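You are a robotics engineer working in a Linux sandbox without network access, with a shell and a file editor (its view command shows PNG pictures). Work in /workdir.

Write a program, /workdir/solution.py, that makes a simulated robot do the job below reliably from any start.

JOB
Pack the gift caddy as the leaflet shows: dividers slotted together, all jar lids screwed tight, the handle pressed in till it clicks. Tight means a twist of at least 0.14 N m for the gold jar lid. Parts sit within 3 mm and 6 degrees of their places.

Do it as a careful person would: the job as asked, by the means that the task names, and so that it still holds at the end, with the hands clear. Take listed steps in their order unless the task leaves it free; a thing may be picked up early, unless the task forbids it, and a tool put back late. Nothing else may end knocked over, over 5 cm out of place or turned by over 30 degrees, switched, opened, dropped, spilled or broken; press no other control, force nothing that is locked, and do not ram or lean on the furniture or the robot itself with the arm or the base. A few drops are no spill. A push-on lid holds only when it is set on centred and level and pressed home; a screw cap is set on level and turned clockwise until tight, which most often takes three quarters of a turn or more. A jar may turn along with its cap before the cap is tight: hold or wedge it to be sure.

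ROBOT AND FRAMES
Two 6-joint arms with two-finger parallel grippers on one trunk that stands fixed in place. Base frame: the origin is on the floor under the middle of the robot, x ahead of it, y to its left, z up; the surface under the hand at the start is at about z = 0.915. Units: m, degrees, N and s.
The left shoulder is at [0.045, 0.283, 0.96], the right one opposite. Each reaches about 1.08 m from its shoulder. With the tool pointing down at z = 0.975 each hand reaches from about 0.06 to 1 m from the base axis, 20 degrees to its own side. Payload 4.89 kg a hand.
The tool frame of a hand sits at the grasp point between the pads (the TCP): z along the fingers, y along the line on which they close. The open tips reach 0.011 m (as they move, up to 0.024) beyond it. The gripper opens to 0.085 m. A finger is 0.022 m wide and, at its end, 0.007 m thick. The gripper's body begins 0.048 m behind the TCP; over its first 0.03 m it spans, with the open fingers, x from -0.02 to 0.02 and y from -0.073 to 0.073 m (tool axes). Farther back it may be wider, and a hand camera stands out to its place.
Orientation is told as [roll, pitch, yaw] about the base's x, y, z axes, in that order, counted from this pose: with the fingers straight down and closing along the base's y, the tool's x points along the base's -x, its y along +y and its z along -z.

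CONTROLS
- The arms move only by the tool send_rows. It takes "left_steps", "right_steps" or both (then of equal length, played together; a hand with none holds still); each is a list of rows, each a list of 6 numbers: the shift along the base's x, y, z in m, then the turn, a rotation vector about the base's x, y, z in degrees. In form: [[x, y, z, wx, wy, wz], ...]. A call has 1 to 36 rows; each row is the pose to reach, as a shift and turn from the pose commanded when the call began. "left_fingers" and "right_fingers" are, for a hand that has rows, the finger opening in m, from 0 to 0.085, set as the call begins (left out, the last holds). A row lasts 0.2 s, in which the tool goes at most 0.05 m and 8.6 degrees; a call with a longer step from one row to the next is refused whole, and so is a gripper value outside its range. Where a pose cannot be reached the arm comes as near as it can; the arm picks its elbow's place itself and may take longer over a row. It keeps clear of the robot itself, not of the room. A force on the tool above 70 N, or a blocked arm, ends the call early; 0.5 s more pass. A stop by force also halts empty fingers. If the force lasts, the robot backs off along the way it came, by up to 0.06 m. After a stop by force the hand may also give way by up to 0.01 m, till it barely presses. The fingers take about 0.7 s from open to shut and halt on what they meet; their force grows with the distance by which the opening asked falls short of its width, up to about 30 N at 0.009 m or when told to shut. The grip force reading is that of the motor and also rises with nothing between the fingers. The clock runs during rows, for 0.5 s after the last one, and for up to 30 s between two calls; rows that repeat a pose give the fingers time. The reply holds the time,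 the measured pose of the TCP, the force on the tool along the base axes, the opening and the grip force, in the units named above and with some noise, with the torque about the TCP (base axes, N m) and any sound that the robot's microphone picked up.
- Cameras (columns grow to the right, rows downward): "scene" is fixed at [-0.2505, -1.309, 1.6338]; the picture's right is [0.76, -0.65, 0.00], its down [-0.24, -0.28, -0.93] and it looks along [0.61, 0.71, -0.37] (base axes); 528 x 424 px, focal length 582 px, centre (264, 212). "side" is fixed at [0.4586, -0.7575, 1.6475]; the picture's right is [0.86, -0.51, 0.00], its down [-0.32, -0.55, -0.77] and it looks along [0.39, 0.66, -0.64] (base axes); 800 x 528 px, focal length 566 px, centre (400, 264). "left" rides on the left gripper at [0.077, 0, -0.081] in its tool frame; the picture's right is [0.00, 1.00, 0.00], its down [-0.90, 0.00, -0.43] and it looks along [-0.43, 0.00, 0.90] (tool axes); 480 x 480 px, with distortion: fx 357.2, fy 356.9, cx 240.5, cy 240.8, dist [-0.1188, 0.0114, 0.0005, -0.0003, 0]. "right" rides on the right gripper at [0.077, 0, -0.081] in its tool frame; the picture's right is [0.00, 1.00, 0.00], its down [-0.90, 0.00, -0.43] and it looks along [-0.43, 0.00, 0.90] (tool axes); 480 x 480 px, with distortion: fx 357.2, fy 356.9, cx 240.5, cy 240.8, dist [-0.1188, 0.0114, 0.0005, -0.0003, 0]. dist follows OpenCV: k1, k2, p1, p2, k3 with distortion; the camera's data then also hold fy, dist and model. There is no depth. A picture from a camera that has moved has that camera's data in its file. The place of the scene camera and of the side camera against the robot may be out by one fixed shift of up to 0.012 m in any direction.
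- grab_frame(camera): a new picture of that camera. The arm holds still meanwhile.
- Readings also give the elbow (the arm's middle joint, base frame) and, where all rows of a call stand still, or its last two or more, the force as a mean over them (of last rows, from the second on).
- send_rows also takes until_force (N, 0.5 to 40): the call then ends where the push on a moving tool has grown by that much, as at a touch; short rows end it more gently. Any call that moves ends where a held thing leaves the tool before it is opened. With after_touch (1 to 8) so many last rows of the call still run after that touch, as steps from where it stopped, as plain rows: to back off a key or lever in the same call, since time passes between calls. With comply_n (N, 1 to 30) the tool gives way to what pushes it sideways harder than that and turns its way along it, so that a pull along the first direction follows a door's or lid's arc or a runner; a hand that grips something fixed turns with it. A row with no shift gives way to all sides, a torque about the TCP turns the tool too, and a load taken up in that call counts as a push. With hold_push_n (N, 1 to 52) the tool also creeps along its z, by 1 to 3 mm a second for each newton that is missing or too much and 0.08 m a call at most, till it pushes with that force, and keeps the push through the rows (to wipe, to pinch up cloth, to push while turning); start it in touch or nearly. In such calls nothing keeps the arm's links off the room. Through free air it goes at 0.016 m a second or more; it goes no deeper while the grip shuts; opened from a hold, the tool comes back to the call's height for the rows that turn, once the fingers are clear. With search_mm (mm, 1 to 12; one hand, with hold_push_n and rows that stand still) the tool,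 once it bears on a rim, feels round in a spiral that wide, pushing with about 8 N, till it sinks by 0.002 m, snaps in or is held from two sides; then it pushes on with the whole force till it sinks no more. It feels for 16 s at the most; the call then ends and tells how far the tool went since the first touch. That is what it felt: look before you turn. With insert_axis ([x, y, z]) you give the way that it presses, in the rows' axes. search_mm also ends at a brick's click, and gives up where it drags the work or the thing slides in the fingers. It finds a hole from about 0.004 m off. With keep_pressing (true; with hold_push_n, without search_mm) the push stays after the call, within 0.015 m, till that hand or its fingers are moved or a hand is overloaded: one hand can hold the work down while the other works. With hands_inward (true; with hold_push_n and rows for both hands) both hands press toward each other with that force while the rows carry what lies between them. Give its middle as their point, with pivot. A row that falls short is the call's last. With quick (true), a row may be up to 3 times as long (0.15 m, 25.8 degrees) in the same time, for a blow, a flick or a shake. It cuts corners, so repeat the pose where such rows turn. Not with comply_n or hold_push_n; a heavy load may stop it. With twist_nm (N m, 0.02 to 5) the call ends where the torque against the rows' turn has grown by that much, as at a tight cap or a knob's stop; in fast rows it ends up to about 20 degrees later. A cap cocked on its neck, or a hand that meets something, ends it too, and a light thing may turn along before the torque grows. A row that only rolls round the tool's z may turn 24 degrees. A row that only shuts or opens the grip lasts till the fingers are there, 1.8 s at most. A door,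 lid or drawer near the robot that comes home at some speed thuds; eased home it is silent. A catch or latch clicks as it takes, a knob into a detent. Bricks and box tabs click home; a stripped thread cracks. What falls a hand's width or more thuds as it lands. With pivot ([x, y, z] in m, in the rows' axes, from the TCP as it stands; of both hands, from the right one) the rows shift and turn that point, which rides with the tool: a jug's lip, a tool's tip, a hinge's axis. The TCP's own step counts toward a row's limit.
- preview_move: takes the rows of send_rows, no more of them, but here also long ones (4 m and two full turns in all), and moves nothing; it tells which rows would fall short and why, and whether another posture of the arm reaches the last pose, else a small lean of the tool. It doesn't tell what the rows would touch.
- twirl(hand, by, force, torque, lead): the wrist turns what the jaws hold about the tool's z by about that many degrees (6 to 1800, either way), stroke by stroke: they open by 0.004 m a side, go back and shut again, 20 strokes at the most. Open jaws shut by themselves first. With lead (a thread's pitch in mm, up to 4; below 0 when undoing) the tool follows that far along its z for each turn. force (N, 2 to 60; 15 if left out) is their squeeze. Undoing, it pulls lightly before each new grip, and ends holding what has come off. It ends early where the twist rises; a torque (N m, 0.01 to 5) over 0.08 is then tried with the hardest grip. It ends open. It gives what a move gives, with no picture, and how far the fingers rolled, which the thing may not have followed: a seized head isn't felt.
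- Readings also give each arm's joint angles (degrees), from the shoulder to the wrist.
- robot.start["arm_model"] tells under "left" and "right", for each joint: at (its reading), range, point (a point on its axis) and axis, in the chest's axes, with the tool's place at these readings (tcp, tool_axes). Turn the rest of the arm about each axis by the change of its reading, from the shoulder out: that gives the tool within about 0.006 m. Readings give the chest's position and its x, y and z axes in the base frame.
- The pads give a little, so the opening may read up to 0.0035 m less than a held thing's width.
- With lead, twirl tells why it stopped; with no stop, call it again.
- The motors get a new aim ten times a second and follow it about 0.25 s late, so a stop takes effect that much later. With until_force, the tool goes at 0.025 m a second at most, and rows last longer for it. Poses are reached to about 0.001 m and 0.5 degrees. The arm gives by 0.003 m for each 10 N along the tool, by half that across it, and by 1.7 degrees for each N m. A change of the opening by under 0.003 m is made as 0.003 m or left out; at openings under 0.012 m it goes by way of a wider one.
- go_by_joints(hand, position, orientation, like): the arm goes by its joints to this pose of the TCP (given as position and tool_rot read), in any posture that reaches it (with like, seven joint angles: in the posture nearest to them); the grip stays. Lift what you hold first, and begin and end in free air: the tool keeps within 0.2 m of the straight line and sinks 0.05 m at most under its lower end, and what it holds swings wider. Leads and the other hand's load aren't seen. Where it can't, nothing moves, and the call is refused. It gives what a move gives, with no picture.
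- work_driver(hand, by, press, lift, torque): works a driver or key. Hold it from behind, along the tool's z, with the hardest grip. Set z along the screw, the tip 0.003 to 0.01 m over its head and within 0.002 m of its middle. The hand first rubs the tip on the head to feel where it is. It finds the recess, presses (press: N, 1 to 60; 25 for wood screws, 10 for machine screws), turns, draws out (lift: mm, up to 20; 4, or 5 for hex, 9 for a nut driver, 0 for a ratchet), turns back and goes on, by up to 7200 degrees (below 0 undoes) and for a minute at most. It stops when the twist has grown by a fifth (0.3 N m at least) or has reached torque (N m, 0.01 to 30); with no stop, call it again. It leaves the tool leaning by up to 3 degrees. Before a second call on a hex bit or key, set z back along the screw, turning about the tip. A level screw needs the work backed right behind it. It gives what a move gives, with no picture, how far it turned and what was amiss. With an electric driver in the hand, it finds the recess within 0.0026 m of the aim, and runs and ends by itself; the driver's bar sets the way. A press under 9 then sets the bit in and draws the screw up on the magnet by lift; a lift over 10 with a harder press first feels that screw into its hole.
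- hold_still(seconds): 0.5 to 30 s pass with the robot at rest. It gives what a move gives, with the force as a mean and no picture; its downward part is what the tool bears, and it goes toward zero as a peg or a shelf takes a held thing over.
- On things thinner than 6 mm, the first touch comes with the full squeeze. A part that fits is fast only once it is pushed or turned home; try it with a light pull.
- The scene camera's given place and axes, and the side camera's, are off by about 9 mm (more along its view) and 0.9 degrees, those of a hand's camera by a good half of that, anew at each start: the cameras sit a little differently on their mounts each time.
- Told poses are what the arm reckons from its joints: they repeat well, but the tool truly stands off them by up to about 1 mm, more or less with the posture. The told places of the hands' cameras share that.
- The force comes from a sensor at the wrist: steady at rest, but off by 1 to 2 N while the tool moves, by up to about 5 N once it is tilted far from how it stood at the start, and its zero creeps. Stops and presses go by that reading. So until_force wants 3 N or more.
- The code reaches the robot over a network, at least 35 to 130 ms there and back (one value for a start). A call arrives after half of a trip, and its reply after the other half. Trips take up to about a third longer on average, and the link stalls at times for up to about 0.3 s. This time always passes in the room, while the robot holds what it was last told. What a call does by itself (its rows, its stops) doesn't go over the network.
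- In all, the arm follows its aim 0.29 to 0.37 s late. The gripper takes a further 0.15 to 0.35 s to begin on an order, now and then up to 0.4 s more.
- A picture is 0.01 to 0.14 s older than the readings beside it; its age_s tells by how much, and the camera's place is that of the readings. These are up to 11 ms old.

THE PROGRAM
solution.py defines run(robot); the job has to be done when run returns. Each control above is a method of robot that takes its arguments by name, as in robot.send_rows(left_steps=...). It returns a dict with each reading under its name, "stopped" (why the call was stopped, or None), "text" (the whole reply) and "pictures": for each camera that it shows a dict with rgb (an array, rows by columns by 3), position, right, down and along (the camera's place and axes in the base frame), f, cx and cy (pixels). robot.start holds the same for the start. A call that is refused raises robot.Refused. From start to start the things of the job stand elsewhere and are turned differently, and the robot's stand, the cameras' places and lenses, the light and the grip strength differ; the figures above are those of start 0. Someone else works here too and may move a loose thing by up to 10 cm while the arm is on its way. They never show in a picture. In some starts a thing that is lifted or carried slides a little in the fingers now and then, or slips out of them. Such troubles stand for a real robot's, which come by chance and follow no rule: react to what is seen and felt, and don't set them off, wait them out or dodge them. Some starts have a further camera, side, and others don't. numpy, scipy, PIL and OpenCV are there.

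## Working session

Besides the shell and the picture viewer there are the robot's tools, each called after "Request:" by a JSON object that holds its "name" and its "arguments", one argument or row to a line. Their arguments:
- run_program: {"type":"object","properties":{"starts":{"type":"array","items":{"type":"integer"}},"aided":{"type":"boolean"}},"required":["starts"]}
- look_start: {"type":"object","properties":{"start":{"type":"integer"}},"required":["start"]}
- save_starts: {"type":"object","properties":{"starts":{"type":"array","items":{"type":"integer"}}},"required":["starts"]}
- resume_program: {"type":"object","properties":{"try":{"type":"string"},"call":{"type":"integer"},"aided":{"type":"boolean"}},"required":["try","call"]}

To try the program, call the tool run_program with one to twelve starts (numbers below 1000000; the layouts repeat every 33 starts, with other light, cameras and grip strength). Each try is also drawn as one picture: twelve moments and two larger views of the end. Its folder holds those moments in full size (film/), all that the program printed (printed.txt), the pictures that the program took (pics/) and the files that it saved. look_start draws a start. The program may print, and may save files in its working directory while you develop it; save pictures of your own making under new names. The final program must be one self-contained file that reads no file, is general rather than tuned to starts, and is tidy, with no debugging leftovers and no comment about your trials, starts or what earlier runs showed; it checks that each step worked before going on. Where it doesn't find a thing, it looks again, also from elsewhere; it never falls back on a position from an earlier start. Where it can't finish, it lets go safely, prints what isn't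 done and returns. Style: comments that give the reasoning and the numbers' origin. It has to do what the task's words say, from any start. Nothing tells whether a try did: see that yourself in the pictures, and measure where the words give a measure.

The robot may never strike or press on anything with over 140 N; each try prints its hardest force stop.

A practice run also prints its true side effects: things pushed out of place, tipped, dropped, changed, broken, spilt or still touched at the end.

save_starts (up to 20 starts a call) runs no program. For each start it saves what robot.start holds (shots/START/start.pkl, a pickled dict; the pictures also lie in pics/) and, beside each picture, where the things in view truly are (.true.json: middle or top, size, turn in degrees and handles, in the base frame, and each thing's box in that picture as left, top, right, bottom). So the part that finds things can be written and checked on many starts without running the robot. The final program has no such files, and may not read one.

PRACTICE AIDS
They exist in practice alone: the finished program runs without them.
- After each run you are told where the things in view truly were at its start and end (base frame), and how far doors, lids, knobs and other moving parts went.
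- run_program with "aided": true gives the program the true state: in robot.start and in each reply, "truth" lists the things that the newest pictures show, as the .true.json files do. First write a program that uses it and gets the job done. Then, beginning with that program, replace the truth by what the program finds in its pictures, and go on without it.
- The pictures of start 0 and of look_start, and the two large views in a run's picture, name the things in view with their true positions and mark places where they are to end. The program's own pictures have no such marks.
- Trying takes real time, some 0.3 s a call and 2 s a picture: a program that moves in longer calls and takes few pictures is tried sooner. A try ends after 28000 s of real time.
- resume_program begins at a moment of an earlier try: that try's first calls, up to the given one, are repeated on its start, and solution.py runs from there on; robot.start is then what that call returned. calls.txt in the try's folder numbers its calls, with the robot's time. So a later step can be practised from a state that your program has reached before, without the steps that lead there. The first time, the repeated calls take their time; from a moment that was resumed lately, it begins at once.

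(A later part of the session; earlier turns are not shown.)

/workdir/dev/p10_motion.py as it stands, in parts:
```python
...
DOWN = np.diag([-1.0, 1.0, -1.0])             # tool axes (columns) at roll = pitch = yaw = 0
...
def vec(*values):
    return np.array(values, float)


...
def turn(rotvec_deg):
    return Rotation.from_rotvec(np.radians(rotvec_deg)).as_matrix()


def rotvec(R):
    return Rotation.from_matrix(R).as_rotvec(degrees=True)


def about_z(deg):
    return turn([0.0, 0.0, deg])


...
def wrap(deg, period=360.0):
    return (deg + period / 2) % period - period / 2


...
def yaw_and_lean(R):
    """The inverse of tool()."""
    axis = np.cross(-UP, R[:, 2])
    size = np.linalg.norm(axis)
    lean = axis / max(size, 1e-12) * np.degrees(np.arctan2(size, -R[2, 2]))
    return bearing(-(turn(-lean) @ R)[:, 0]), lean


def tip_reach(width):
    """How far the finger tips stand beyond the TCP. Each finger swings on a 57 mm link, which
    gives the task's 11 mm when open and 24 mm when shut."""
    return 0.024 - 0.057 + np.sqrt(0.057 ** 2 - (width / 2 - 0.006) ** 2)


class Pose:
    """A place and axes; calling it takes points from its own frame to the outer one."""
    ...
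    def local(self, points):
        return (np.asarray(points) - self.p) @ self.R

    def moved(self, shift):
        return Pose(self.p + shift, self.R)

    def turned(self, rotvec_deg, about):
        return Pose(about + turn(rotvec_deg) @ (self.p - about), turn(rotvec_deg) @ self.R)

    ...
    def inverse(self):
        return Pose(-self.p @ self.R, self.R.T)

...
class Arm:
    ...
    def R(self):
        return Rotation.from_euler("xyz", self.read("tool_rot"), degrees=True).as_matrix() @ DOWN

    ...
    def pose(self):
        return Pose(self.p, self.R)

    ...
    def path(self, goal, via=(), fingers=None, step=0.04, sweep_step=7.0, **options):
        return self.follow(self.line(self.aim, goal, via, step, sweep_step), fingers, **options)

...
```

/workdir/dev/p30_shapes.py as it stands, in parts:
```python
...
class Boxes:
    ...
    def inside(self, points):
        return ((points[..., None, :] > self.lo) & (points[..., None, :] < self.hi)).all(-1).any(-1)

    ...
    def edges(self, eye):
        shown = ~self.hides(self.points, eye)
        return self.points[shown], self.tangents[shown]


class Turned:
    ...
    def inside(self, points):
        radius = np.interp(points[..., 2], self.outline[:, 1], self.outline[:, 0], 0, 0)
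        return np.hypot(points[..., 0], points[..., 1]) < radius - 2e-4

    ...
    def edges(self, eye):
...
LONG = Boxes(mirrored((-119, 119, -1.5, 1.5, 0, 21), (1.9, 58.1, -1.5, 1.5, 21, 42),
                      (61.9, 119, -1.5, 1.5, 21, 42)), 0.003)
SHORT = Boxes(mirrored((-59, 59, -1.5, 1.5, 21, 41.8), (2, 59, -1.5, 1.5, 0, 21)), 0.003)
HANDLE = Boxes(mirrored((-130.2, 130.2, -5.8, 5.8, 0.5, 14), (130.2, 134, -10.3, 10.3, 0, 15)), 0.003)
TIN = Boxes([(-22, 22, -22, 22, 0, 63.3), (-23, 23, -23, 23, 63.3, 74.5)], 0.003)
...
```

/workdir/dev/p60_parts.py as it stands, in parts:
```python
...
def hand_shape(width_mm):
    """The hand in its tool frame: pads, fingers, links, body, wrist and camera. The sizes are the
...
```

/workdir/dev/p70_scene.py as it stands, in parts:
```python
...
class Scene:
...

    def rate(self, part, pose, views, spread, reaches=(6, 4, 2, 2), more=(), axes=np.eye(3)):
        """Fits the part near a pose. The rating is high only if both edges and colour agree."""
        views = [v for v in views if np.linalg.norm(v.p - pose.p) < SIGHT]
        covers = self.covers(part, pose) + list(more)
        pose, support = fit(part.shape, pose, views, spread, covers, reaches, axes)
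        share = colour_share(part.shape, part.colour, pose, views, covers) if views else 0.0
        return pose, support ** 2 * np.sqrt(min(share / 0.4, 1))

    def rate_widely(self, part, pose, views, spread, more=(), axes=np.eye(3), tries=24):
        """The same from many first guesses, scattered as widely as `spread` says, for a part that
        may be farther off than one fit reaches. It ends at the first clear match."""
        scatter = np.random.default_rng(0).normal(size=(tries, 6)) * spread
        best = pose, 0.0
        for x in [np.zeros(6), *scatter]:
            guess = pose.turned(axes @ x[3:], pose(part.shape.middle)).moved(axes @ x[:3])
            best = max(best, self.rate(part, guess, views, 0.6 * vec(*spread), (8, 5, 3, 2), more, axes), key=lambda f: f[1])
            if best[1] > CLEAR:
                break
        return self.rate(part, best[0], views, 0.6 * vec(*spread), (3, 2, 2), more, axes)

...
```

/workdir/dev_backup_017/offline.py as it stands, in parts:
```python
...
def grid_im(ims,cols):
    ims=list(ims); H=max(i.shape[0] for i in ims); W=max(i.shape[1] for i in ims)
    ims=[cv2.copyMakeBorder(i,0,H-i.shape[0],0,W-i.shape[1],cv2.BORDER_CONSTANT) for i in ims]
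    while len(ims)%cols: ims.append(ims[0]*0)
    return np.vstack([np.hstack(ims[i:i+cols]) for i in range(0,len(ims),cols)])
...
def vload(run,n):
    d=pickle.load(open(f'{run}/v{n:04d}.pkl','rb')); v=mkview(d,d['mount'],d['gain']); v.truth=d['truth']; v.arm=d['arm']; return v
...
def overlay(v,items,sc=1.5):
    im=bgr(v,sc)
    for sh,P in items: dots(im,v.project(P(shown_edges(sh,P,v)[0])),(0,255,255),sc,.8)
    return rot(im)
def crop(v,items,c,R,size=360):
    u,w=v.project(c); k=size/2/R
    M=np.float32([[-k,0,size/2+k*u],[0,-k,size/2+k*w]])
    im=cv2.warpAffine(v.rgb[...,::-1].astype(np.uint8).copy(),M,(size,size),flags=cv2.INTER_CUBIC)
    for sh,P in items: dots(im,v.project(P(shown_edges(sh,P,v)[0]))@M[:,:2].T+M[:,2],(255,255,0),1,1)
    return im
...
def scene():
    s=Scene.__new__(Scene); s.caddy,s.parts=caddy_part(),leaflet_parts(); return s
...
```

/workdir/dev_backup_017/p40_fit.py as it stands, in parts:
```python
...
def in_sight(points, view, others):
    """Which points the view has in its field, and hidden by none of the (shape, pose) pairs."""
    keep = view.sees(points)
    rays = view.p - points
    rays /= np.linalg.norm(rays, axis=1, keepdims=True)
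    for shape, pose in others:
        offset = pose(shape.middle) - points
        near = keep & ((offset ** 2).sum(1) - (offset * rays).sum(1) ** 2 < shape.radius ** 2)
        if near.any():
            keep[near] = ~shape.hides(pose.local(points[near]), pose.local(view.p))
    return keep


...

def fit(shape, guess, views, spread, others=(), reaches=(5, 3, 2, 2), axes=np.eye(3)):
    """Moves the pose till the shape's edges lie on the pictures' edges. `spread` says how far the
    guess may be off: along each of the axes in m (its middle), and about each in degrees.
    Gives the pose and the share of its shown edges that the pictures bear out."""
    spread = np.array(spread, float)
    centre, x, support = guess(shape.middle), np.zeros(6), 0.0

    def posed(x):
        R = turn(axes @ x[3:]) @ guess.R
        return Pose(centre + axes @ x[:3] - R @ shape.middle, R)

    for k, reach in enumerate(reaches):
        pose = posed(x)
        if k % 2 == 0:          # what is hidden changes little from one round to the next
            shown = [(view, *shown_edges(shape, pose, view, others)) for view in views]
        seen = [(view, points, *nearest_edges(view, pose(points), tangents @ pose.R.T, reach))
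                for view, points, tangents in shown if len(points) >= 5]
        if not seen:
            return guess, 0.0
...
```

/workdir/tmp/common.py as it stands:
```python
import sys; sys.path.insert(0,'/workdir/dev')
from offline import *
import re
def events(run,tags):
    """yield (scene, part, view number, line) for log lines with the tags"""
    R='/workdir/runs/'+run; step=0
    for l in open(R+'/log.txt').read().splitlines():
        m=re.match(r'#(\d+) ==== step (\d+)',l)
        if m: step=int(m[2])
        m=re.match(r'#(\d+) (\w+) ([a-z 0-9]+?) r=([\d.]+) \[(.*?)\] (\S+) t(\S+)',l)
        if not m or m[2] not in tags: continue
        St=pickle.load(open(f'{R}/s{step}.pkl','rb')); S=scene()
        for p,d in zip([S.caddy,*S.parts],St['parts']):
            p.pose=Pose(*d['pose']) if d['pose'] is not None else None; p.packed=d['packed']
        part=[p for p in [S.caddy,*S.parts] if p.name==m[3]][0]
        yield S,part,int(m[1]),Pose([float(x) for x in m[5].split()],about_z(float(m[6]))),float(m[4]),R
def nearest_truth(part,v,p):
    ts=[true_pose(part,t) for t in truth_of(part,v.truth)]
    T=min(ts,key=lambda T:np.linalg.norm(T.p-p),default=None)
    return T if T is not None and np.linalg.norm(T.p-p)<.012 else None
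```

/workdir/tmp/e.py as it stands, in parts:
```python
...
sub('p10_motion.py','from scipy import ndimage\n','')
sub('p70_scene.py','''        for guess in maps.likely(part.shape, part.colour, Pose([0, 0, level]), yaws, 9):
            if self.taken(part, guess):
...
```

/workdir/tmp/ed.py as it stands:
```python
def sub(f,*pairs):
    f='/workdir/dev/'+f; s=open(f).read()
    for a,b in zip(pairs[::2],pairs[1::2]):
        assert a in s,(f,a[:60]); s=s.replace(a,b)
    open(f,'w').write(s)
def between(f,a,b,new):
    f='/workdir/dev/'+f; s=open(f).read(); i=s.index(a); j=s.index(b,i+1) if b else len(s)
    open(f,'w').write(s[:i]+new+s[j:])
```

```bash
cd /workdir; cat tmp/vm.py; python tmp/vm.py 018_start4 1 3 1732 1739 1742 1747 1754 1761 2>&1 | tail -3; ls runs/018_start4/v17*
```

```text
# vm.py run scale cols n...
import sys,pickle,cv2,numpy as np,glob
run=glob.glob(f'/workdir/runs/{sys.argv[1]}*')[0]; sc=float(sys.argv[2]); cols=int(sys.argv[3]); ims=[]
for n in sys.argv[4:]:
    d=pickle.load(open(f'{run}/v{int(n):04d}.pkl','rb'))
    im=cv2.resize(np.ascontiguousarray(d['shot']['rgb'][::-1,::-1,::-1]),None,fx=sc,fy=sc,interpolation=cv2.INTER_CUBIC); cv2.putText(im,n,(5,15),0,.5,(0,255,255),1); ims.append(im)
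while len(ims)%cols: ims.append(ims[0]*0)
cv2.imwrite('/workdir/tmp/a.png',np.vstack([np.hstack(ims[i:i+cols]) for i in range(0,len(ims),cols)]))
runs/018_start4/v1714.pkl
runs/018_start4/v1715.pkl
runs/018_start4/v1727.pkl
runs/018_start4/v1728.pkl
runs/018_start4/v1732.pkl
runs/018_start4/v1739.pkl
runs/018_start4/v1740.pkl
runs/018_start4/v1742.pkl
runs/018_start4/v1743.pkl
runs/018_start4/v1747.pkl
runs/018_start4/v1748.pkl
runs/018_start4/v1750.pkl
runs/018_start4/v1751.pkl
runs/018_start4/v1754.pkl
runs/018_start4/v1755.pkl
runs/018_start4/v1761.pkl
runs/018_start4/v1762.pkl
runs/018_start4/v1777.pkl
runs/018_start4/v1778.pkl
runs/018_start4/v1793.pkl
runs/018_start4/v1794.pkl
```

```bash
cd /workdir; python tmp/vm.py 018_start4 1 3 1732 1742 1743 1754 1755 1762
```

```text
(no output)
```

View /workdir/tmp/a.png

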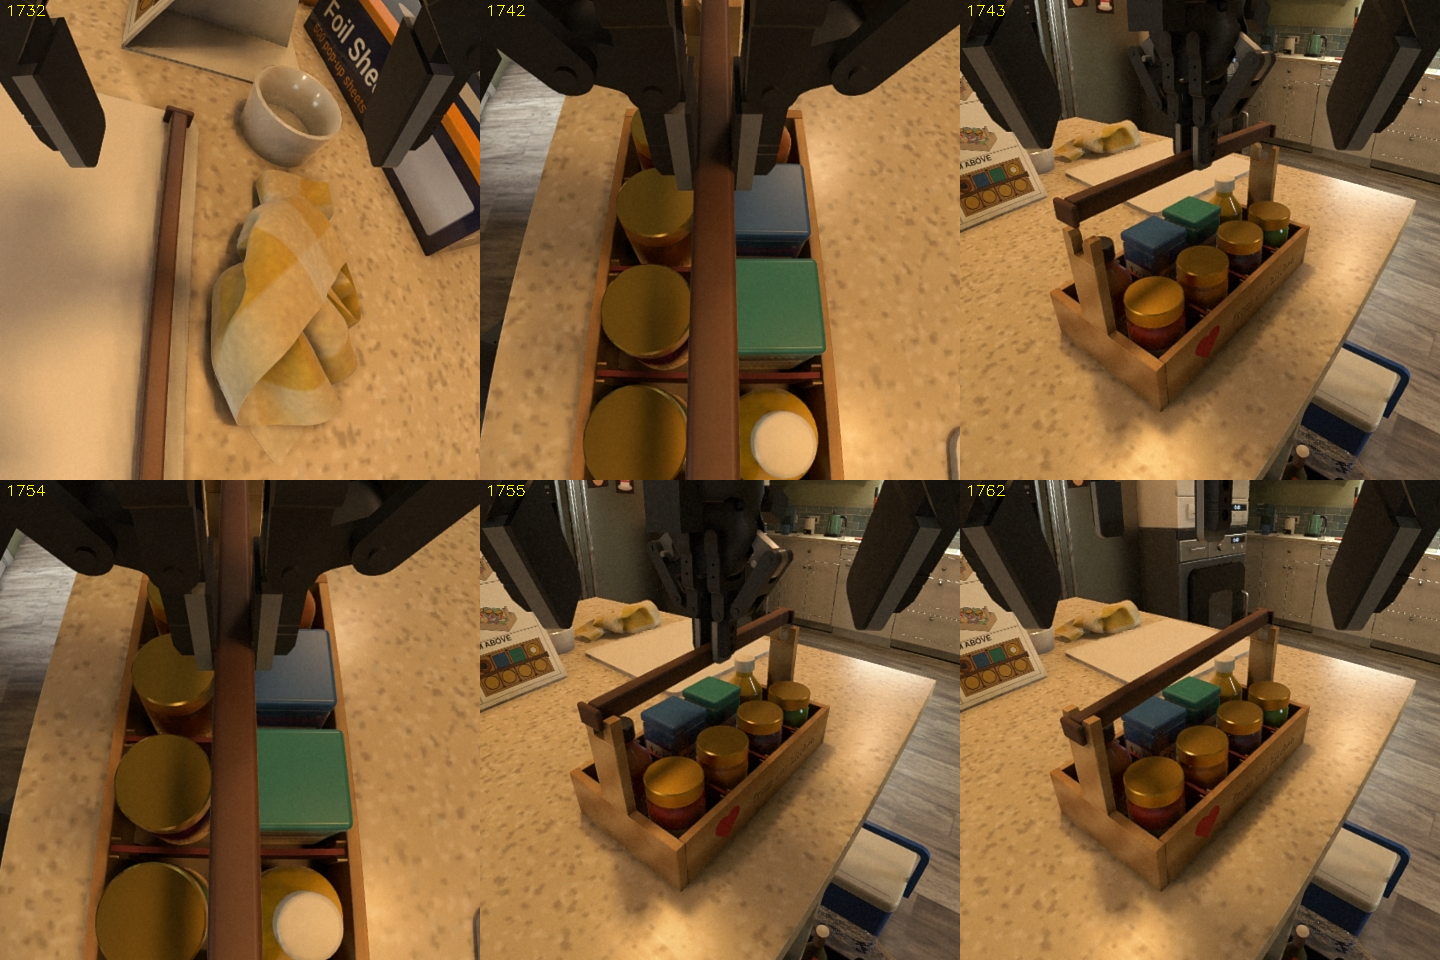

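```bash
cd /workdir; grep -H -e 'left the tool' runs/*/log.txt | cut -c1-200; grep -h -e ' grip ' -e TROUBLE runs/018_start4/log.txt | cut -c1-120 | head -50
```

```text
runs/010_start0/log.txt:#262   STOP stopped in row 5 (right hand): the held thing left the tool; the commanded pose is now the measured one
runs/010_start0/log.txt:<run_path>.Trouble: the right arm did not get to [ 0.84 -0.21  1.03]: stopped in row 5 (right hand): the held thing left the tool; the commanded pose is now the measured one
runs/011_start0/log.txt:#262   STOP stopped in row 5 (right hand): the held thing left the tool; the commanded pose is now the measured one
runs/011_start0/log.txt:#262 trouble the right arm did not get to [ 0.84 -0.21  1.03]: stopped in row 5 (right hand): the held thing left the tool; the commanded pose is now the measured one
runs/011_start0/log.txt:#367   STOP stopped in row 6 (right hand): the held thing left the tool; the commanded pose is now the measured one
runs/011_start0/log.txt:<run_path>.Trouble: the right arm did not get to [0.54 0.12 1.04]: stopped in row 6 (right hand): the held thing left the tool; the commanded pose is now the measured one
runs/014_start0/log.txt:#691   STOP stopped in row 4 (right hand): the held thing left the tool; the commanded pose is now the measured one
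runs/014_start0/log.txt:#691 trouble the right arm did not get to [ 0.78 -0.28  1.05]: stopped in row 4 (right hand): the held thing left the tool; the commanded pose is now the measured one
runs/014_start0/log.txt:#735   STOP stopped in row 2 (right hand): the held thing left the tool; the commanded pose is now the measured one
runs/014_start0/log.txt:#735 trouble the right arm did not get to [0.54 0.   1.02]: stopped in row 2 (right hand): the held thing left the tool; the commanded pose is now the measured one
runs/015_start0/log.txt:#350   STOP stopped in row 13 (right hand): the held thing left the tool; the commanded pose is now the measured one
runs/015_start0/log.txt:#350 trouble the right arm did not get to [0.54 0.12 1.02]: stopped in row 13 (right hand): the held thing left the tool; the commanded pose is now the measured one
runs/015_start0/log.txt:#406   STOP stopped in row 2 (right hand): the held thing left the tool; the commanded pose is now the measured one
runs/015_start0/log.txt:#406 trouble the right arm did not get to [0.54 0.06 1.02]: stopped in row 2 (right hand): the held thing left the tool; the commanded pose is now the measured one
runs/015_start0/log.txt:#538   STOP stopped in row 6 (right hand): the held thing left the tool; the commanded pose is now the measured one
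runs/015_start0/log.txt:#545   STOP stopped in row 7 (right hand): the held thing left the tool; the commanded pose is now the measured one
runs/015_start0/log.txt:#545 trouble the right arm did not get to [ 0.54 -0.    1.02]: stopped in row 7 (right hand): the held thing left the tool; the commanded pose is now the measured one
runs/015_start0/log.txt:#683   STOP stopped in row 2 (right hand): the held thing left the tool; the commanded pose is now the measured one
runs/015_start0/log.txt:#683 trouble the right arm did not get to [ 0.54 -0.06  1.02]: stopped in row 2 (right hand): the held thing left the tool; the commanded pose is now the measured one
runs/016_start0/log.txt:#350   STOP stopped in row 7 (right hand): the held thing left the tool; the commanded pose is now the measured one
runs/016_start0/log.txt:#356   STOP stopped in row 7 (right hand): the held thing left the tool; the commanded pose is now the measured one
runs/016_start0/log.txt:#362   STOP stopped in row 8 (right hand): the held thing left the tool; the commanded pose is now the measured one
runs/016_start0/log.txt:#409   STOP stopped in row 7 (right hand): the held thing left the tool; the commanded pose is now the measured one
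runs/016_start0/log.txt:#415   STOP stopped in row 8 (right hand): the held thing left the tool; the commanded pose is now the measured one
runs/016_start0/log.txt:#462   STOP stopped in row 7 (right hand): the held thing left the tool; the commanded pose is now the measured one
runs/016_start0/log.txt:#468   STOP stopped in row 8 (right hand): the held thing left the tool; the commanded pose is now the measured one
runs/016_start0/log.txt:#480   STOP stopped in row 4 (right hand): the held thing left the tool; the commanded pose is now the measured one
runs/017_start3/log.txt:#507   STOP stopped in row 8 (right hand): the held thing left the tool; the commanded pose is now the measured one
runs/017_start3/log.txt:#513   STOP stopped in row 8 (right hand): the held thing left the tool; the commanded pose is now the measured one
runs/017_start3/log.txt:#519   STOP stopped in row 8 (right hand): the held thing left the tool; the commanded pose is now the measured one
runs/017_start3/log.txt:#566   STOP stopped in row 7 (right hand): the held thing left the tool; the commanded pose is now the measured one
runs/017_start3/log.txt:#572   STOP stopped in row 8 (right hand): the held thing left the tool; the commanded pose is now the measured one
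runs/017_start3/log.txt:#667   STOP stopped in row 7 (right hand): the held thing left the tool; the commanded pose is now the measured one
runs/017_start3/log.txt:#673   STOP stopped in row 7 (right hand): the held thing left the tool; the commanded pose is now the measured one
runs/017_start3/log.txt:#679   STOP stopped in row 8 (right hand): the held thing left the tool; the commanded pose is now the measured one
runs/017_start6/log.txt:#535   STOP stopped in row 5 (right hand): the held thing left the tool; the commanded pose is now the measured one
runs/017_start6/log.txt:#629   STOP stopped in row 7 (right hand): the held thing left the tool; the commanded pose is now the measured one
runs/017_start6/log.txt:#635   STOP stopped in row 7 (right hand): the held thing left the tool; the commanded pose is now the measured one
runs/017_start6/log.txt:#686   STOP stopped in row 8 (right hand): the held thing left the tool; the commanded pose is now the measured one
runs/018_start1/log.txt:#505   STOP stopped in row 7 (right hand): the held thing left the tool; the commanded pose is now the measured one
runs/018_start2/log.txt:#382   STOP stopped in row 5 (right hand): the held thing left the tool; the commanded pose is now the measured one
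runs/018_start4/log.txt:#139   STOP stopped in row 36 (left hand): the held thing left the tool; the commanded pose is now the measured one
runs/018_start4/log.txt:#178   STOP stopped in row 6 (left hand): the held thing left the tool; the commanded pose is now the measured one
runs/018_start4/log.txt:#441   STOP stopped in row 7 (right hand): the held thing left the tool; the commanded pose is now the measured one
runs/018_start4/log.txt:#1690   STOP stopped in row 5 (right hand): the held thing left the tool; the commanded pose is now the measured one
runs/018_start5/log.txt:#387   STOP stopped in row 7 (right hand): the held thing left the tool; the commanded pose is now the measured one
#54 grip caddy 0.0068 t 114.2000
#68 TROUBLE the long divider could not be gripped [0.8817 0.5928 0.9203] t 148.1000
#83 TROUBLE the long divider could not be gripped [0.8791 0.5926 0.9222] t 179.7000
#98 TROUBLE the long divider could not be gripped [0.8789 0.5926 0.9221] t 211.3000
#113 TROUBLE the long divider could not be gripped [0.879  0.5924 0.9216] t 243.2000
#128 TROUBLE the long divider could not be gripped [0.8794 0.5924 0.9228] t 275.1000
#138 grip short divider 1 0.0029 t 292.6000
#139 TROUBLE the short divider 1 slipped out of the hand [0.6258 0.2174 1.0106] t 300.3000
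#156 grip short divider 1 0.0029 t 335.2000
#177 grip short divider 2 0.0029 t 377.6000
#178 TROUBLE the short divider 2 slipped out of the hand [0.6999 0.6349 0.952 ] t 379.2000
#195 grip short divider 2 0.0029 t 414.7000
#216 grip short divider 3 0.0029 t 461.7000
#236 grip cocoa tin 0.0468 t 506.1000
#257 grip tea tin 0.0468 t 548.9000
#278 grip maple syrup 0.0239 t 592.8000
#299 grip honey 0.0239 t 638.0000
#320 grip strawberry jar 0.0400 t 681.3000
#341 grip apricot jar 0.0389 t 724.7000
#361 grip blueberry jar 0.0392 t 765.0000
#382 grip mint jar 0.0389 t 809.6000
#404 grip lid 1 0.0461 t 854.1000
#462 grip lid 1 0.0461 t 983.4000
#475 grip lid 1 0.0464 t 1001.5000
#488 grip lid 1 0.0464 t 1018.1000
#501 grip lid 1 0.0464 t 1035.2000
#504 TROUBLE the lid 1 does not stay at its place [0.5558 0.1205 0.9791] t 1039.4000
#541 grip lid 1 0.0464 t 1124.7000
#554 grip lid 1 0.0464 t 1141.6000
#567 grip lid 1 0.0464 t 1158.6000
#580 grip lid 1 0.0464 t 1175.2000
#583 TROUBLE the lid 1 does not stay at its place [0.5562 0.1196 0.9795] t 1179.5000
#620 grip lid 1 0.0464 t 1266.1000
#633 grip lid 1 0.0464 t 1283.3000
#646 grip lid 1 0.0464 t 1300.2000
#659 grip lid 1 0.0464 t 1317.5000
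#662 TROUBLE the lid 1 does not stay at its place [0.5555 0.12   0.979 ] t 1321.5000
#699 grip lid 1 0.0464 t 1405.4000
#712 grip lid 1 0.0464 t 1422.4000
#725 grip lid 1 0.0464 t 1439.7000
#738 grip lid 1 0.0464 t 1456.9000
#741 TROUBLE the lid 1 does not stay at its place [0.5564 0.1198 0.9796] t 1461.1000
#778 grip lid 1 0.0464 t 1547.3000
#791 grip lid 1 0.0464 t 1564.4000
#804 grip lid 1 0.0464 t 1581.1000
#819 grip lid 2 0.0464 t 1604.2000
#866 grip lid 2 0.0468 t 1712.5000
#879 grip lid 2 0.0468 t 1731.1000
#892 grip lid 2 0.0468 t 1748.3000
#905 grip lid 2 0.0468 t 1766.2000
```

```bash
cd /workdir; for r in 009_start0 010_start0 011_start0 014_start0 015_start0 016_start0; do echo == $r; grep -i -e 'grip' -e 'left the tool' runs/$r/log.txt | grep -v trouble | cut -c1-70 | head -24 | tr '\n' ';'; echo; done | cut -c1-1200; head -3 runs/011_start0/calls.txt; ls runs/018_start4/*.txt; cat runs/018_start4/printed.txt | head
```

```text
== 009_start0

== 010_start0
#39 grip caddy 0.0072;#67 grip long divider 0.0029;#93 grip short divider 1 0.0029;#114 grip short divider 2 0.0029;#135 grip short divider 3 0.0029;#156 grip cocoa tin 0.0467;#177 grip tea tin 0.0467;#198 grip maple syrup 0.0240;#219 grip honey 0.0240;#240 grip strawberry jar 0.0397;#261 grip apricot jar 0.0397;#262   STOP stopped in row 5 (right hand): the held thing left the too;<run_path>.Trouble: the right arm did not get to [ 0.84 -0.21  1.03]: ;
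== 011_start0
#261 grip apricot jar 0.0397;#262   STOP stopped in row 5 (right hand): the held thing left the too;#270 grip apricot jar 0.0397;#291 grip blueberry jar 0.0397;#315 grip mint jar 0.0400;#364 grip lid 1 0.0461;#367   STOP stopped in row 6 (right hand): the held thing left the too;<run_path>.Trouble: the right arm did not get to [0.54 0.12 1.04]: sto;
== 014_start0
#328 grip lid 1 0.0461;#450 grip lid 2 0.0461;#482 grip lid 2 0.0339;#689 grip lid 3 0.0461;#691   STOP stopped in row 4 (right hand): the held thing left the too;#709 grip lid 3 0.0464;#735   STOP stopped in row 2 (right hand): the held thing left the too;#743 grip lid 3 0.0339;#849 grip lid 4 0.0472;
== 015_start0
#328 grip lid 1 0.0461;#350   STOP stopped in row 13 (right hand): the held thing left the to;#383 grip lid 2 0.0461;#406   STOP stopped in row 2 (right hand): the held thing left the too;#514 grip lid 3 0.0461;#538   STOP stopped in row 6 (right hand): the held thing left the too;#545   STOP stopped in row 7 (right hand): the held thing left the too;#553 grip lid 3 0.0344;#659 grip lid 4 0.0472;#683   STOP stopped in row 2 (right hand): the held thing left the too;#691 grip lid 4 0.0344;
== 016_start0
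#328 grip lid 1 0.0461 30.1;#350   STOP stopped in row 7 (right hand): the held thing left the too;#356   STOP stopped in row 7 (right hand): the held thing left the too;#362   STOP stopped in row 8 (right hand): the held thing left the too;#387 grip lid 2 0.0461 29.0;#409   STOP stopped in row 7 (right hand): the held thing left the too;#415   STOP stopped in row 8 (right hand): the held thing left the too;#440 grip lid 3 0.0461 29.5;#462   STOP stopped in row 7 (right hand): the held thing left the too;#468   STOP stopped in row 8 (right hand): the held thing left the too;#480   STOP stopped in row 4 (right hand): the held thing left the too;#493 grip lid 4 0.0472 30.0;#561 grip handle 0.0120 29.7;
1 4.3 s send_rows
2 4.4 s grab_frame
3 7.1 s send_rows
runs/018_start4/calls.txt
runs/018_start4/log.txt
runs/018_start4/printed.txt
runs/018_start4/replies.txt
not done: ['long divider', 'lid 3', 'handle']
```

```bash
cd /workdir; cat > tmp/h1.py <<'E'
from common import *
S=scene(); h=S.parts[-1]; R='/workdir/runs/018_start4'
v=vload(R,1732); P=Pose([0.9829,-0.2246,0.923],about_z(86.4))
for dz in (-0.004,0,0.004,0.008):
    ray=(P.p-v.p); g=P.moved(ray/ray[2]*dz)
    p,r=S.rate(h,g,[v],(0.003,0.003,0.003,.3,.3,2),(4,3,2,2)); print(dz,p.p,r)
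print(v.tool_p, yaw_and_lean(v.tool_R))
v=vload(R,1739); T=Pose(v.tool_p,v.tool_R); print(v.width,tip_reach(v.width))
P=Pose([0.5867,0.0297,1.0683],about_z(89.4)); print(T.local(P.p)*1000)
ims=[]
for n in (1739,1742):
  v=vload(R,n); T=Pose(v.tool_p,v.tool_R)
  for dz in (-0.004,0,0.004):
    g=T@Pose([0,0,0.024+dz],DOWN.T)
    p,r=S.rate(h,g,[v],(0.0005,0.0003,0.003,.1,2,.1),(4,3,2,2),[(hand_shape(12),T)],T.R); print(n,dz,T.local(p.p)*1000,rotvec((T.inverse@p).R@DOWN),r)
  ims.append(overlay(v,[(HANDLE,p)],1.2))
v=vload(R,1740); ims.append(crop(v,[(HANDLE,P)],P.p,150,576))
cv2.imwrite('/workdir/tmp/a.png',grid_im(ims,3))
E
cd tmp; python h1.py; grep -A12 '^#1734 \|^#1735 \|^#1736 ' ../runs/018_start4/replies.txt | grep -e '^#' -e right_pos -e right_tool -e right_wrist
```

```text
-0.004 [ 0.9831 -0.2238  0.9223] 0.5676614487274634
0 [ 0.9826 -0.2262  0.9246] 0.561758881703156
0.004 [ 0.9821 -0.2261  0.9276] 0.5314047215063376
0.008 [ 0.9816 -0.228   0.9295] 0.5308517430821666
[ 0.9761 -0.2253  1.0634] (86.0860483777058, array([  0.6275, -22.3848,   0.    ]))
0.0121 0.02399997807017122
[-0.6358  3.3426 23.7931]
1739 -0.004 [ 0.  0. 20.] [0. 0. 0.] 0.0
1739 0 [-0. -0. 24.] [0. 0. 0.] 0.0
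1739 0.004 [ 0. -0. 28.] [0. 0. 0.] 0.0
1742 -0.004 [-0.  0. 20.] [0. 0. 0.] 0.0
1742 0 [-0. -0. 24.] [0. 0. 0.] 0.0
1742 0.004 [-0.  0. 28.] [0. 0. 0.] 0.0
#1734 send_rows {'right_steps': 7, 'until_force': 5}
right_position: [0.9715, -0.2241, 0.9763]
right_tool_rot: [-14.7, -0.2, 86.3]
right_wrist_force: [-0.4, 0.1, 0.2]
#1735 send_rows {'right_steps': 9, 'until_force': 4.0}
right_position: [0.9777, -0.2244, 0.9516]
right_tool_rot: [-14.8, -0.2, 86.3]
right_wrist_force: [-0.1, -0.5, 1.5]
#1736 send_rows {'right_steps': 2, 'right_fingers': 0.0}
right_position: [0.9776, -0.2243, 0.9523]
right_tool_rot: [-14.8, -0.2, 86.8]
```

View /workdir/tmp/a.png

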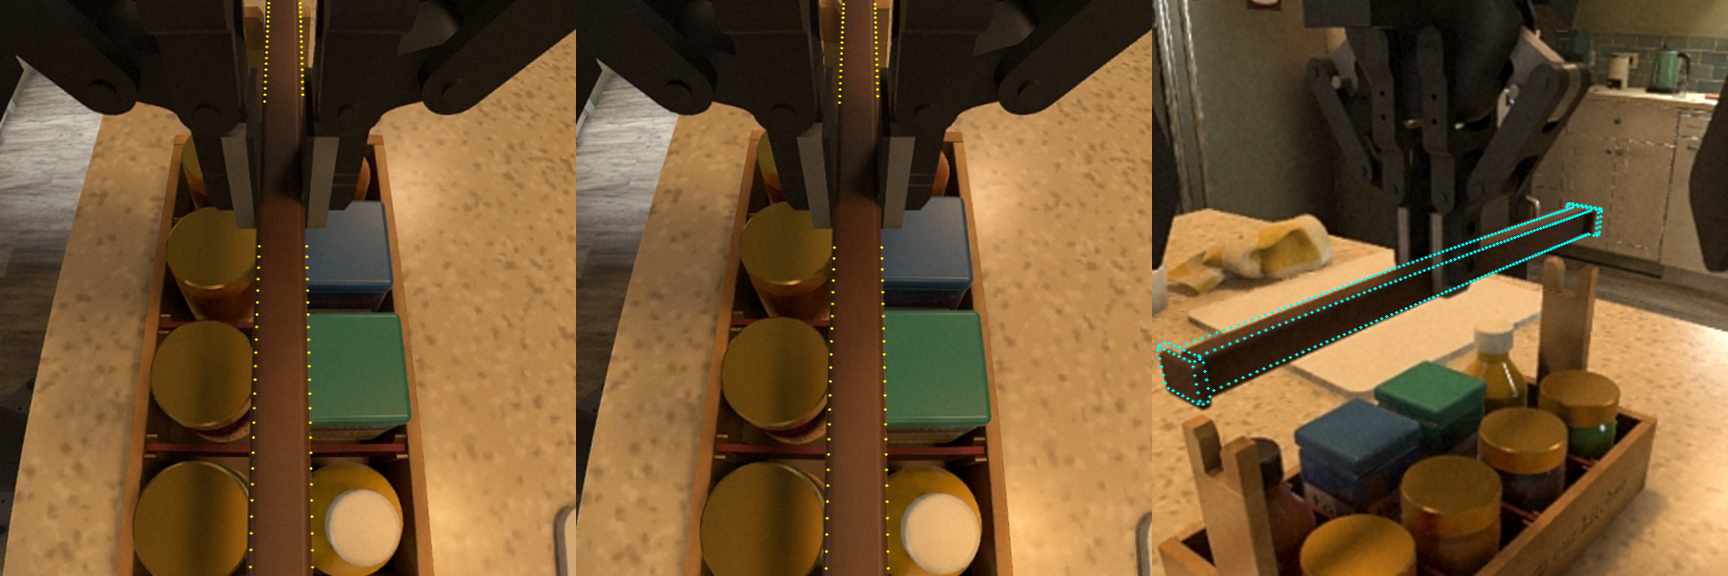

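```bash
cd /workdir; python - <<'E'
import sys; sys.path.insert(0,'tmp')
from ed import *
sub('p40_fit.py','''def fit(shape, guess, views, spread, others=(), reaches=(5, 3, 2, 2), axes=np.eye(3)):
    """Moves the pose till the shape's edges lie on the pictures' edges. `spread` says how far the
    guess may be off: along each of the axes in m (its middle), and about each in degrees.
    Gives the pose and the share of its shown edges that the pictures bear out."""
    spread = np.array(spread, float)
    centre, x, support = guess(shape.middle), np.zeros(6), 0.0

    def posed(x):
        R = turn(axes @ x[3:]) @ guess.R
        return Pose(centre + axes @ x[:3] - R @ shape.middle, R)
''','''def varied(pose, frame, x):
    """The pose turned about the frame's axes by x[3:], and shifted along them by x[:3]."""
    return pose.turned(frame.R @ x[3:], frame.p).moved(frame.R @ x[:3])


def fit(shape, guess, views, spread, others=(), reaches=(5, 3, 2, 2), frame=None):
    """Moves the pose till the shape's edges lie on the pictures' edges. `spread` says how far the
    guess may be off: along each axis of the frame in m, and about each in degrees.
    Gives the pose and the share of its shown edges that the pictures bear out."""
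    spread, frame = np.array(spread, float), frame or Pose(guess(shape.middle))
    x, support = np.zeros(6), 0.0

    def posed(x):
        return varied(guess, frame, x)
''',
'''    for shape, pose in others:
        offset''','''    for shape, pose in others:
        if shape.inside(pose.local(view.p)):      # the camera's own hand, masked already
            continue
        offset''')
sub('p70_scene.py','more=(), axes=np.eye(3)):','more=(), frame=None):','covers, reaches, axes)','covers, reaches, frame)',
'more=(), axes=np.eye(3), tries=24):','more=(), frame=None, tries=24):',
'guess = pose.turned(axes @ x[3:], pose(part.shape.middle)).moved(axes @ x[:3])','guess = varied(pose, frame or Pose(pose(part.shape.middle)), x)',
'more, axes)','more, frame)')
E
cat > tmp/ih.py <<'E'
from common import *
for run in sys.argv[1:]:
  for S,part,n,P,r,R in events(run,('held',)):
    v=vload(R,n-1); T=Pose(v.tool_p,v.tool_R); Tr=nearest_truth(part,v,P.p)
    if Tr is None: continue
    # the nominal: y centred, x as true, axes of the tool
    loc=T.local(Tr.p); 
    if part.shape in (LONG,SHORT): yaw=min((T.yaw,T.yaw+180),key=lambda y:abs(wrap(y-P.yaw)))
    elif part.shape is TIN: yaw=min([T.yaw+90*k for k in range(4)],key=lambda y:abs(wrap(y-P.yaw)))
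    else: yaw=P.yaw
    g=Pose(T([loc[0],0,loc[2]]),about_z(yaw)); F=Pose(T([0,0,tip_reach(v.width)-0.007]),T.R)
    out=[]
    for dz,sw in ((0,0),(0.004,0),(-0.003,4)):
        g2=varied(g,F,vec(0,0,dz,0,sw,0))
        p,q=S.rate_widely(part,g2,[v],(0.0005,0.0003,0.004,.1,5,.1),frame=F,tries=10)
        out.append(f"{np.round((p.p-g.p)@T.R*1000,1)} {(rotvec(p.R@g.R.T)@T.R)[1]:5.1f} r{q:.2f}")
    print(run[-2:],n,part.name[:12].ljust(12),np.round(loc[:2]*1000,1),f'lean {np.linalg.norm(yaw_and_lean(T.R)[1]):.0f}',*out,sep=' | ')
E
cd tmp; time python ih.py 018_start1 018_start2 018_start5 | cut -c1-170
```

```text
t1 | 73 | long divider | [-1.8  0.6] | lean 0 | [-0.6 -0.3 -1.5]  -1.5 r0.72 | [ 0.5 -0.3  3.2]   1.7 r0.58 | [ 0.7 -0.3 -1.1]   1.1 r0.59
t1 | 128 | long divider | [-0.8  0.4] | lean 0 | [-2.8 -0.3 -4.3]  -3.2 r0.64 | [ 0.1 -0.3  2. ]   0.4 r0.66 | [ 1.3 -0.3 -0.6]   3.3 r0.70
t1 | 131 | long divider | [-1.2  0.4] | lean 0 | [ 0.  -0.4 -0.5]   0.1 r0.64 | [ 0.9 -0.4  2.8]   1.6 r0.67 | [ 1.  -0.4  0.4]   1.6 r0.64
t1 | 156 | short divide | [32.2  0.9] | lean 8 | [-0.6 -0.3  0.9]  -0.9 r0.78 | [ 0.3 -0.3  3.3]   0.5 r0.77 | [ 1.  -0.3 -2.3]   1.4 r0.78
t1 | 177 | short divide | [37.3  0.5] | lean 0 | [ 0.  -0.4 -0.2]  -0.0 r0.79 | [ 0.8 -0.4  2. ]   1.4 r0.82 | [ 1.1 -0.3 -3.1]   1.9 r0.73
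t1 | 198 | short divide | [34.   0.3] | lean 8 | [-0.1 -0.4  0.4]  -0.2 r0.77 | [ 0.7 -0.4  2.9]   1.0 r0.78 | [ 0.9 -0.3 -2.2]   1.3 r0.75
t1 | 225 | short divide | [-29.    0.9] | lean 8 | [-0.8 -0.1 -4. ]  -2.1 r0.61 | [-4.9 -0.1  1.6]  -6.5 r0.62 | [ 2.4 -0.1 -1.1]   3.9 r0.54
t1 | 276 | short divide | [-29.5   0.7] | lean 8 | [-4.  -0.5 -0.4]  -6.1 r0.63 | [-2.8 -0.2 -2.2]  -2.3 r0.56 | [-1.7 -0.5 -2. ]  -2.7 r0.67
t1 | 279 | short divide | [-28.8   0.5] | lean 8 | [-4.1 -0.  -1.4]  -5.7 r0.52 | [-4.3 -0.   3. ]  -5.5 r0.42 | [-1.7 -0.  -2.9]  -2.2 r0.54
t1 | 299 | cocoa tin    | [0.7 1. ] | lean 0 | [-0.8 -0.3  1.2]  -0.8 r0.49 | [-1.  -0.3  1.6]  -0.6 r0.44 | [-0.8 -0.3  1.2]  -0.8 r0.49
t1 | 320 | tea tin      | [ 0.9 -0.8] | lean 0 | [-3.1 -0.  -4.9]  -2.0 r0.24 | [-3.3 -0.   6.5]  -2.5 r0.22 | [ 1.7  0.3 -6.9]   0.5 r0.30
t1 | 341 | maple syrup  | [12.2 -0.6] | lean 8 | [ 1.4 -0.1  2. ]   1.3 r0.55 | [ 1.4 -0.1  2. ]   1.3 r0.55 | [ 1.4 -0.1  1. ]   0.9 r0.47
t1 | 344 | maple syrup  | [12.7  0.2] | lean 8 | [ 0.  -0.1  1.2]  -0.1 r0.56 | [ 0.  -0.1  1.3]  -0.0 r0.56 | [ 0.1 -0.2  1.3]   0.1 r0.55
t1 | 365 | honey        | [11.   0.4] | lean 8 | [0.6 0.  1.5]   0.4 r0.43 | [0.4 0.1 1.4]   0.2 r0.46 | [0.5 0.  2. ]   0.6 r0.50
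t1 | 386 | strawberry j | [1.  0.2] | lean 0 | [ 0.3 -0.1 -0.7]   0.0 r0.58 | [ 0.3 -0.1 -0.5]   0.2 r0.54 | [ 0.4 -0.2 -0.6]   0.2 r0.58
t1 | 407 | apricot jar  | [ 0.4 -0.2] | lean 0 | [ 0.2  0.4 -0.1]  -0.4 r0.37 | [ 0.2  0.5 -0.1]  -0.5 r0.37 | [ 0.2  0.3 -0.2]  -0.4 r0.36
t1 | 428 | blueberry ja | [1.4 0.5] | lean 0 | [ 0.6  0.3 -0.6]  -0.1 r0.57 | [ 0.5  0.3 -0.5]  -0.0 r0.56 | [ 0.6  0.2 -0.6]  -0.0 r0.56
t1 | 449 | mint jar     | [0.6 0.1] | lean 0 | [ 0.3  0.4 -0.3]  -0.0 r0.60 | [ 0.4  0.6 -0.6]  -0.4 r0.56 | [ 0.3  0.4 -0.4]  -0.3 r0.57
t1 | 471 | lid 1        | [ 0.3 -0.2] | lean 0 | [-0.1 -0.1  2.3]  -2.3 r0.53 | [0.1 0.  2. ]  -1.9 r0.56 | [ 0.5 -0.   1.1]   1.9 r0.33
t1 | 580 | lid 1        | [1.3 0.7] | lean 0 | [0.6 0.3 1.2]  -0.9 r0.73 | [0.5 0.3 1.4]  -1.0 r0.73 | [0.  0.  1.8]  -1.4 r0.57
t1 | 583 | lid 1        | [ 2.8 -0.4] | lean 11 | [-1.8 -0.   1.6]  -9.7 r0.33 | [-0.9 -0.   0.7]  -8.9 r0.34 | [-1.1 -0.1  0.9]  -9.0 r0.33
t2 | 87 | long divider | [0.6 0.4] | lean 0 | [-0.1  1.   1.9]  -2.0 r0.45 | [0.5 1.  5.7]  -0.7 r0.43 | [ 5.8  0.6 -3.5]  12.0 r0.22
t2 | 90 | long divider | [ 0.2 -0.5] | lean 1 | [-0.8 -0.1 -1.1]  -2.1 r0.58 | [-1.1 -0.1  6.4]  -2.2 r0.62 | [-0.9 -0.3 -0.1]  -1.9 r0.64
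t2 | 128 | short divide | [34.1  0.5] | lean 8 | [0.6 0.9 2.1]  -0.5 r0.81 | [0.6 0.9 6. ]  -0.5 r0.60 | [ 6.4  0.7 -9.8]  11.9 r0.23
t2 | 149 | short divide | [36.6  0.7] | lean 0 | [ 3.6  0.7 -2.6]   6.5 r0.45 | [4.2 0.8 0.9]   6.8 r0.75 | [ 2.6  0.9 -3.3]   3.4 r0.52
t2 | 152 | short divide | [37.5  0.6] | lean 0 | [-2.6 -0.  -3. ]  -3.0 r0.00 | [-2.6 -0.1  0.5]  -2.6 r0.00 | [ 1.3  0.1 -7. ]   1.5 r0.00
t2 | 173 | short divide | [35.  -0.1] | lean 8 | [0.8 0.8 1.7]  -0.2 r0.79 | [1.  0.8 5.3]   0.1 r0.77 | [ 0.8  0.6 -3.8]   0.7 r0.53
t2 | 176 | short divide | [34.7 -0.3] | lean 8 | [0.7 0.8 1.9]  -0.3 r0.81 | [1.  0.8 5.3]   0.1 r0.81 | [ 2.6  0.8 -3. ]   3.2 r0.73
t2 | 196 | cocoa tin    | [-0.7  0.6] | lean 0 | [0.8 0.7 1.2]  -0.1 r0.48 | [0.8 0.6 1.4]   0.1 r0.43 | [0.9 0.7 1.1]  -0.1 r0.48
t2 | 217 | tea tin      | [-0.5  0.2] | lean 0 | [ 0.7 -0.2  1.3]   1.2 r0.53 | [ 0.7 -0.2  1.3]   1.2 r0.53 | [ 0.9 -0.1  1.3]   1.3 r0.57
t2 | 238 | maple syrup  | [20.1 -0.6] | lean 16 | [ 1.   0.5 -1.1]   0.1 r0.55 | [ 1.   0.5 -1.1]   0.1 r0.56 | [ 1.1  0.3 -0.7]   1.1 r0.73
t2 | 259 | honey        | [10.9 -0.6] | lean 8 | [ 0.3  0.1 -0.4]   0.1 r0.50 | [ 0.3  0.1 -0.3]   0.2 r0.50 | [0.3 0.1 0.1]   0.5 r0.53
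t2 | 280 | strawberry j | [0.1 0.4] | lean 0 | [ 0.9  0.5 -1.4]  -0.1 r0.62 | [ 0.9  0.5 -1.1]   0.1 r0.51 | [ 0.9  0.5 -1.5]  -0.2 r0.62
t2 | 300 | apricot jar  | [-0.8 -0.5] | lean 0 | [ 1.2  0.6 -1.2]   0.0 r0.37 | [ 1.1  0.6 -1.2]   0.0 r0.34 | [ 1.2  0.6 -1.3]  -0.1 r0.39
t2 | 321 | blueberry ja | [-0.2 -0.4] | lean 0 | [ 1.   0.5 -1.7]  -0.0 r0.63 | [ 1.   0.5 -1.5]   0.2 r0.57 | [ 1.   0.5 -1.8]  -0.1 r0.66
t2 | 342 | mint jar     | [-0.1 -0.2] | lean 0 | [ 1.6 -0.2 -1.3]   1.3 r0.63 | [ 1.6 -0.2 -1.1]   1.7 r0.55 | [ 1.6 -0.2 -1.4]   1.1 r0.61
t2 | 497 | lid 2        | [-0.3 -0.5] | lean 1 | [-0.   0.3  1.1]  -2.4 r0.43 | [0.1 0.1 1. ]  -2.0 r0.55 | [-0.2 -0.   1.4]  -2.2 r0.47
t2 | 681 | lid 3        | [-1.5 -0. ] | lean 0 | [0.7 0.5 1. ]  -1.7 r0.70 | [0.2 0.4 1.4]  -2.1 r0.62 | [-0.3 -0.   2. ]  -2.3 r0.31
t5 | 74 | long divider | [-0.8 -0.1] | lean 0 | [-1.2  0.2 -0.4]  -2.1 r0.72 | [0.2 0.2 4.1]   0.3 r0.74 | [0.6 0.2 1.2]   0.9 r0.80
t5 | 99 | short divide | [33.6  0.1] | lean 8 | [ 0.1 -0.3 -0.3]   0.2 r0.84 | [ 0.7 -0.3  2.6]   1.1 r0.85 | [ 0.8 -0.3 -1. ]   1.1 r0.84
t5 | 120 | short divide | [38. -0.] | lean 0 | [ 0.1 -0.4 -0.5]   0.1 r0.83 | [ 0.7 -0.4  2.4]   1.2 r0.83 | [-1.  -0.4 -1. ]  -1.2 r0.79
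t5 | 141 | short divide | [34.4 -0.3] | lean 8 | [ 0.2 -0.4 -0.9]   0.3 r0.81 | [ 0.7 -0.5  2.7]   0.9 r0.77 | [-1.  -0.4 -0.5]  -1.1 r0.85
t5 | 160 | cocoa tin    | [1.6 0.5] | lean 0 | [-1.5 -0.2  0.4]  -0.7 r0.49 | [-1.5 -0.1  0.8]  -0.3 r0.49 | [-1.5 -0.2  0.3]  -0.9 r0.45
t5 | 180 | tea tin      | [0.1 0.1] | lean 0 | [0.7 0.2 1.2]   0.9 r0.48 | [0.6 0.3 1.1]   0.3 r0.45 | [0.7 0.2 1.2]   0.8 r0.49
t5 | 201 | maple syrup  | [0.8 0.5] | lean 0 | [-2.7  0.1 -0.7]  -2.2 r0.49 | [-2.8  0.1 -0.2]  -2.1 r0.48 | [-2.6 -0.2  0. ]  -1.9 r0.50
t5 | 222 | honey        | [12.4 -0.3] | lean 8 | [-3.4  0.1  1.2]  -2.1 r0.24 | [ 1.  -0.3  1.9]   1.1 r0.31 | [-3.5  0.1  0.8]  -2.3 r0.24
t5 | 225 | honey        | [14.1  0.6] | lean 10 | [-0.8  0.6  1.5]  -1.2 r0.19 | [-0.9  0.6  2.1]  -1.2 r0.20 | [-2.5  0.4 -3.8]  -2.7 r0.14
t5 | 246 | strawberry j | [2.4 0.1] | lean 0 | [-0.3 -0.2  0.1]  -0.4 r0.69 | [-0.3 -0.2  0.2]  -0.4 r0.69 | [-0.3 -0.2 -0. ]  -0.5 r0.69
t5 | 249 | strawberry j | [0.2 1.3] | lean 4 | [ 2.1  0.1 -1.8]   2.6 r0.43 | [ 2.   0.2 -2.3]   1.7 r0.33 | [ 2.3  0.1 -2.5]   2.7 r0.37
t5 | 252 | strawberry j | [2.1 1. ] | lean 1 | [-0.1  0.4 -2. ]  -0.6 r0.31 | [-0.2  0.3 -1.2]  -0.2 r0.35 | [ 0.   0.3 -2.2]  -0.4 r0.38
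t5 | 290 | apricot jar  | [2.1 0.6] | lean 0 | [-0.7  0.3  0. ]  -1.2 r0.45 | [-0.7  0.3  0.1]  -1.0 r0.49 | [-0.6  0.4 -0.4]  -1.4 r0.44
t5 | 311 | blueberry ja | [2.4 0.3] | lean 0 | [-0.8 -0.1  0. ]  -0.4 r0.50 | [-0.9 -0.1  0.1]  -0.4 r0.50 | [-0.8 -0.1 -0.2]  -0.5 r0.49
t5 | 332 | mint jar     | [ 1.6 -0.1] | lean 0 | [0.1 0.7 0. ]  -0.5 r0.63 | [0.1 0.7 0.1]  -0.5 r0.64 | [0.1 0.5 0.1]  -0.5 r0.64
t5 | 354 | lid 1        | [1.8 0.4] | lean 0 | [ 0.1 -0.   1.9]  -0.7 r0.66 | [-0.1 -0.   2.1]  -0.9 r0.69 | [1.3 0.4 0. ]   3.4 r0.51
real	0m14.641s
user	0m14.580s
sys	0m0.204s
```

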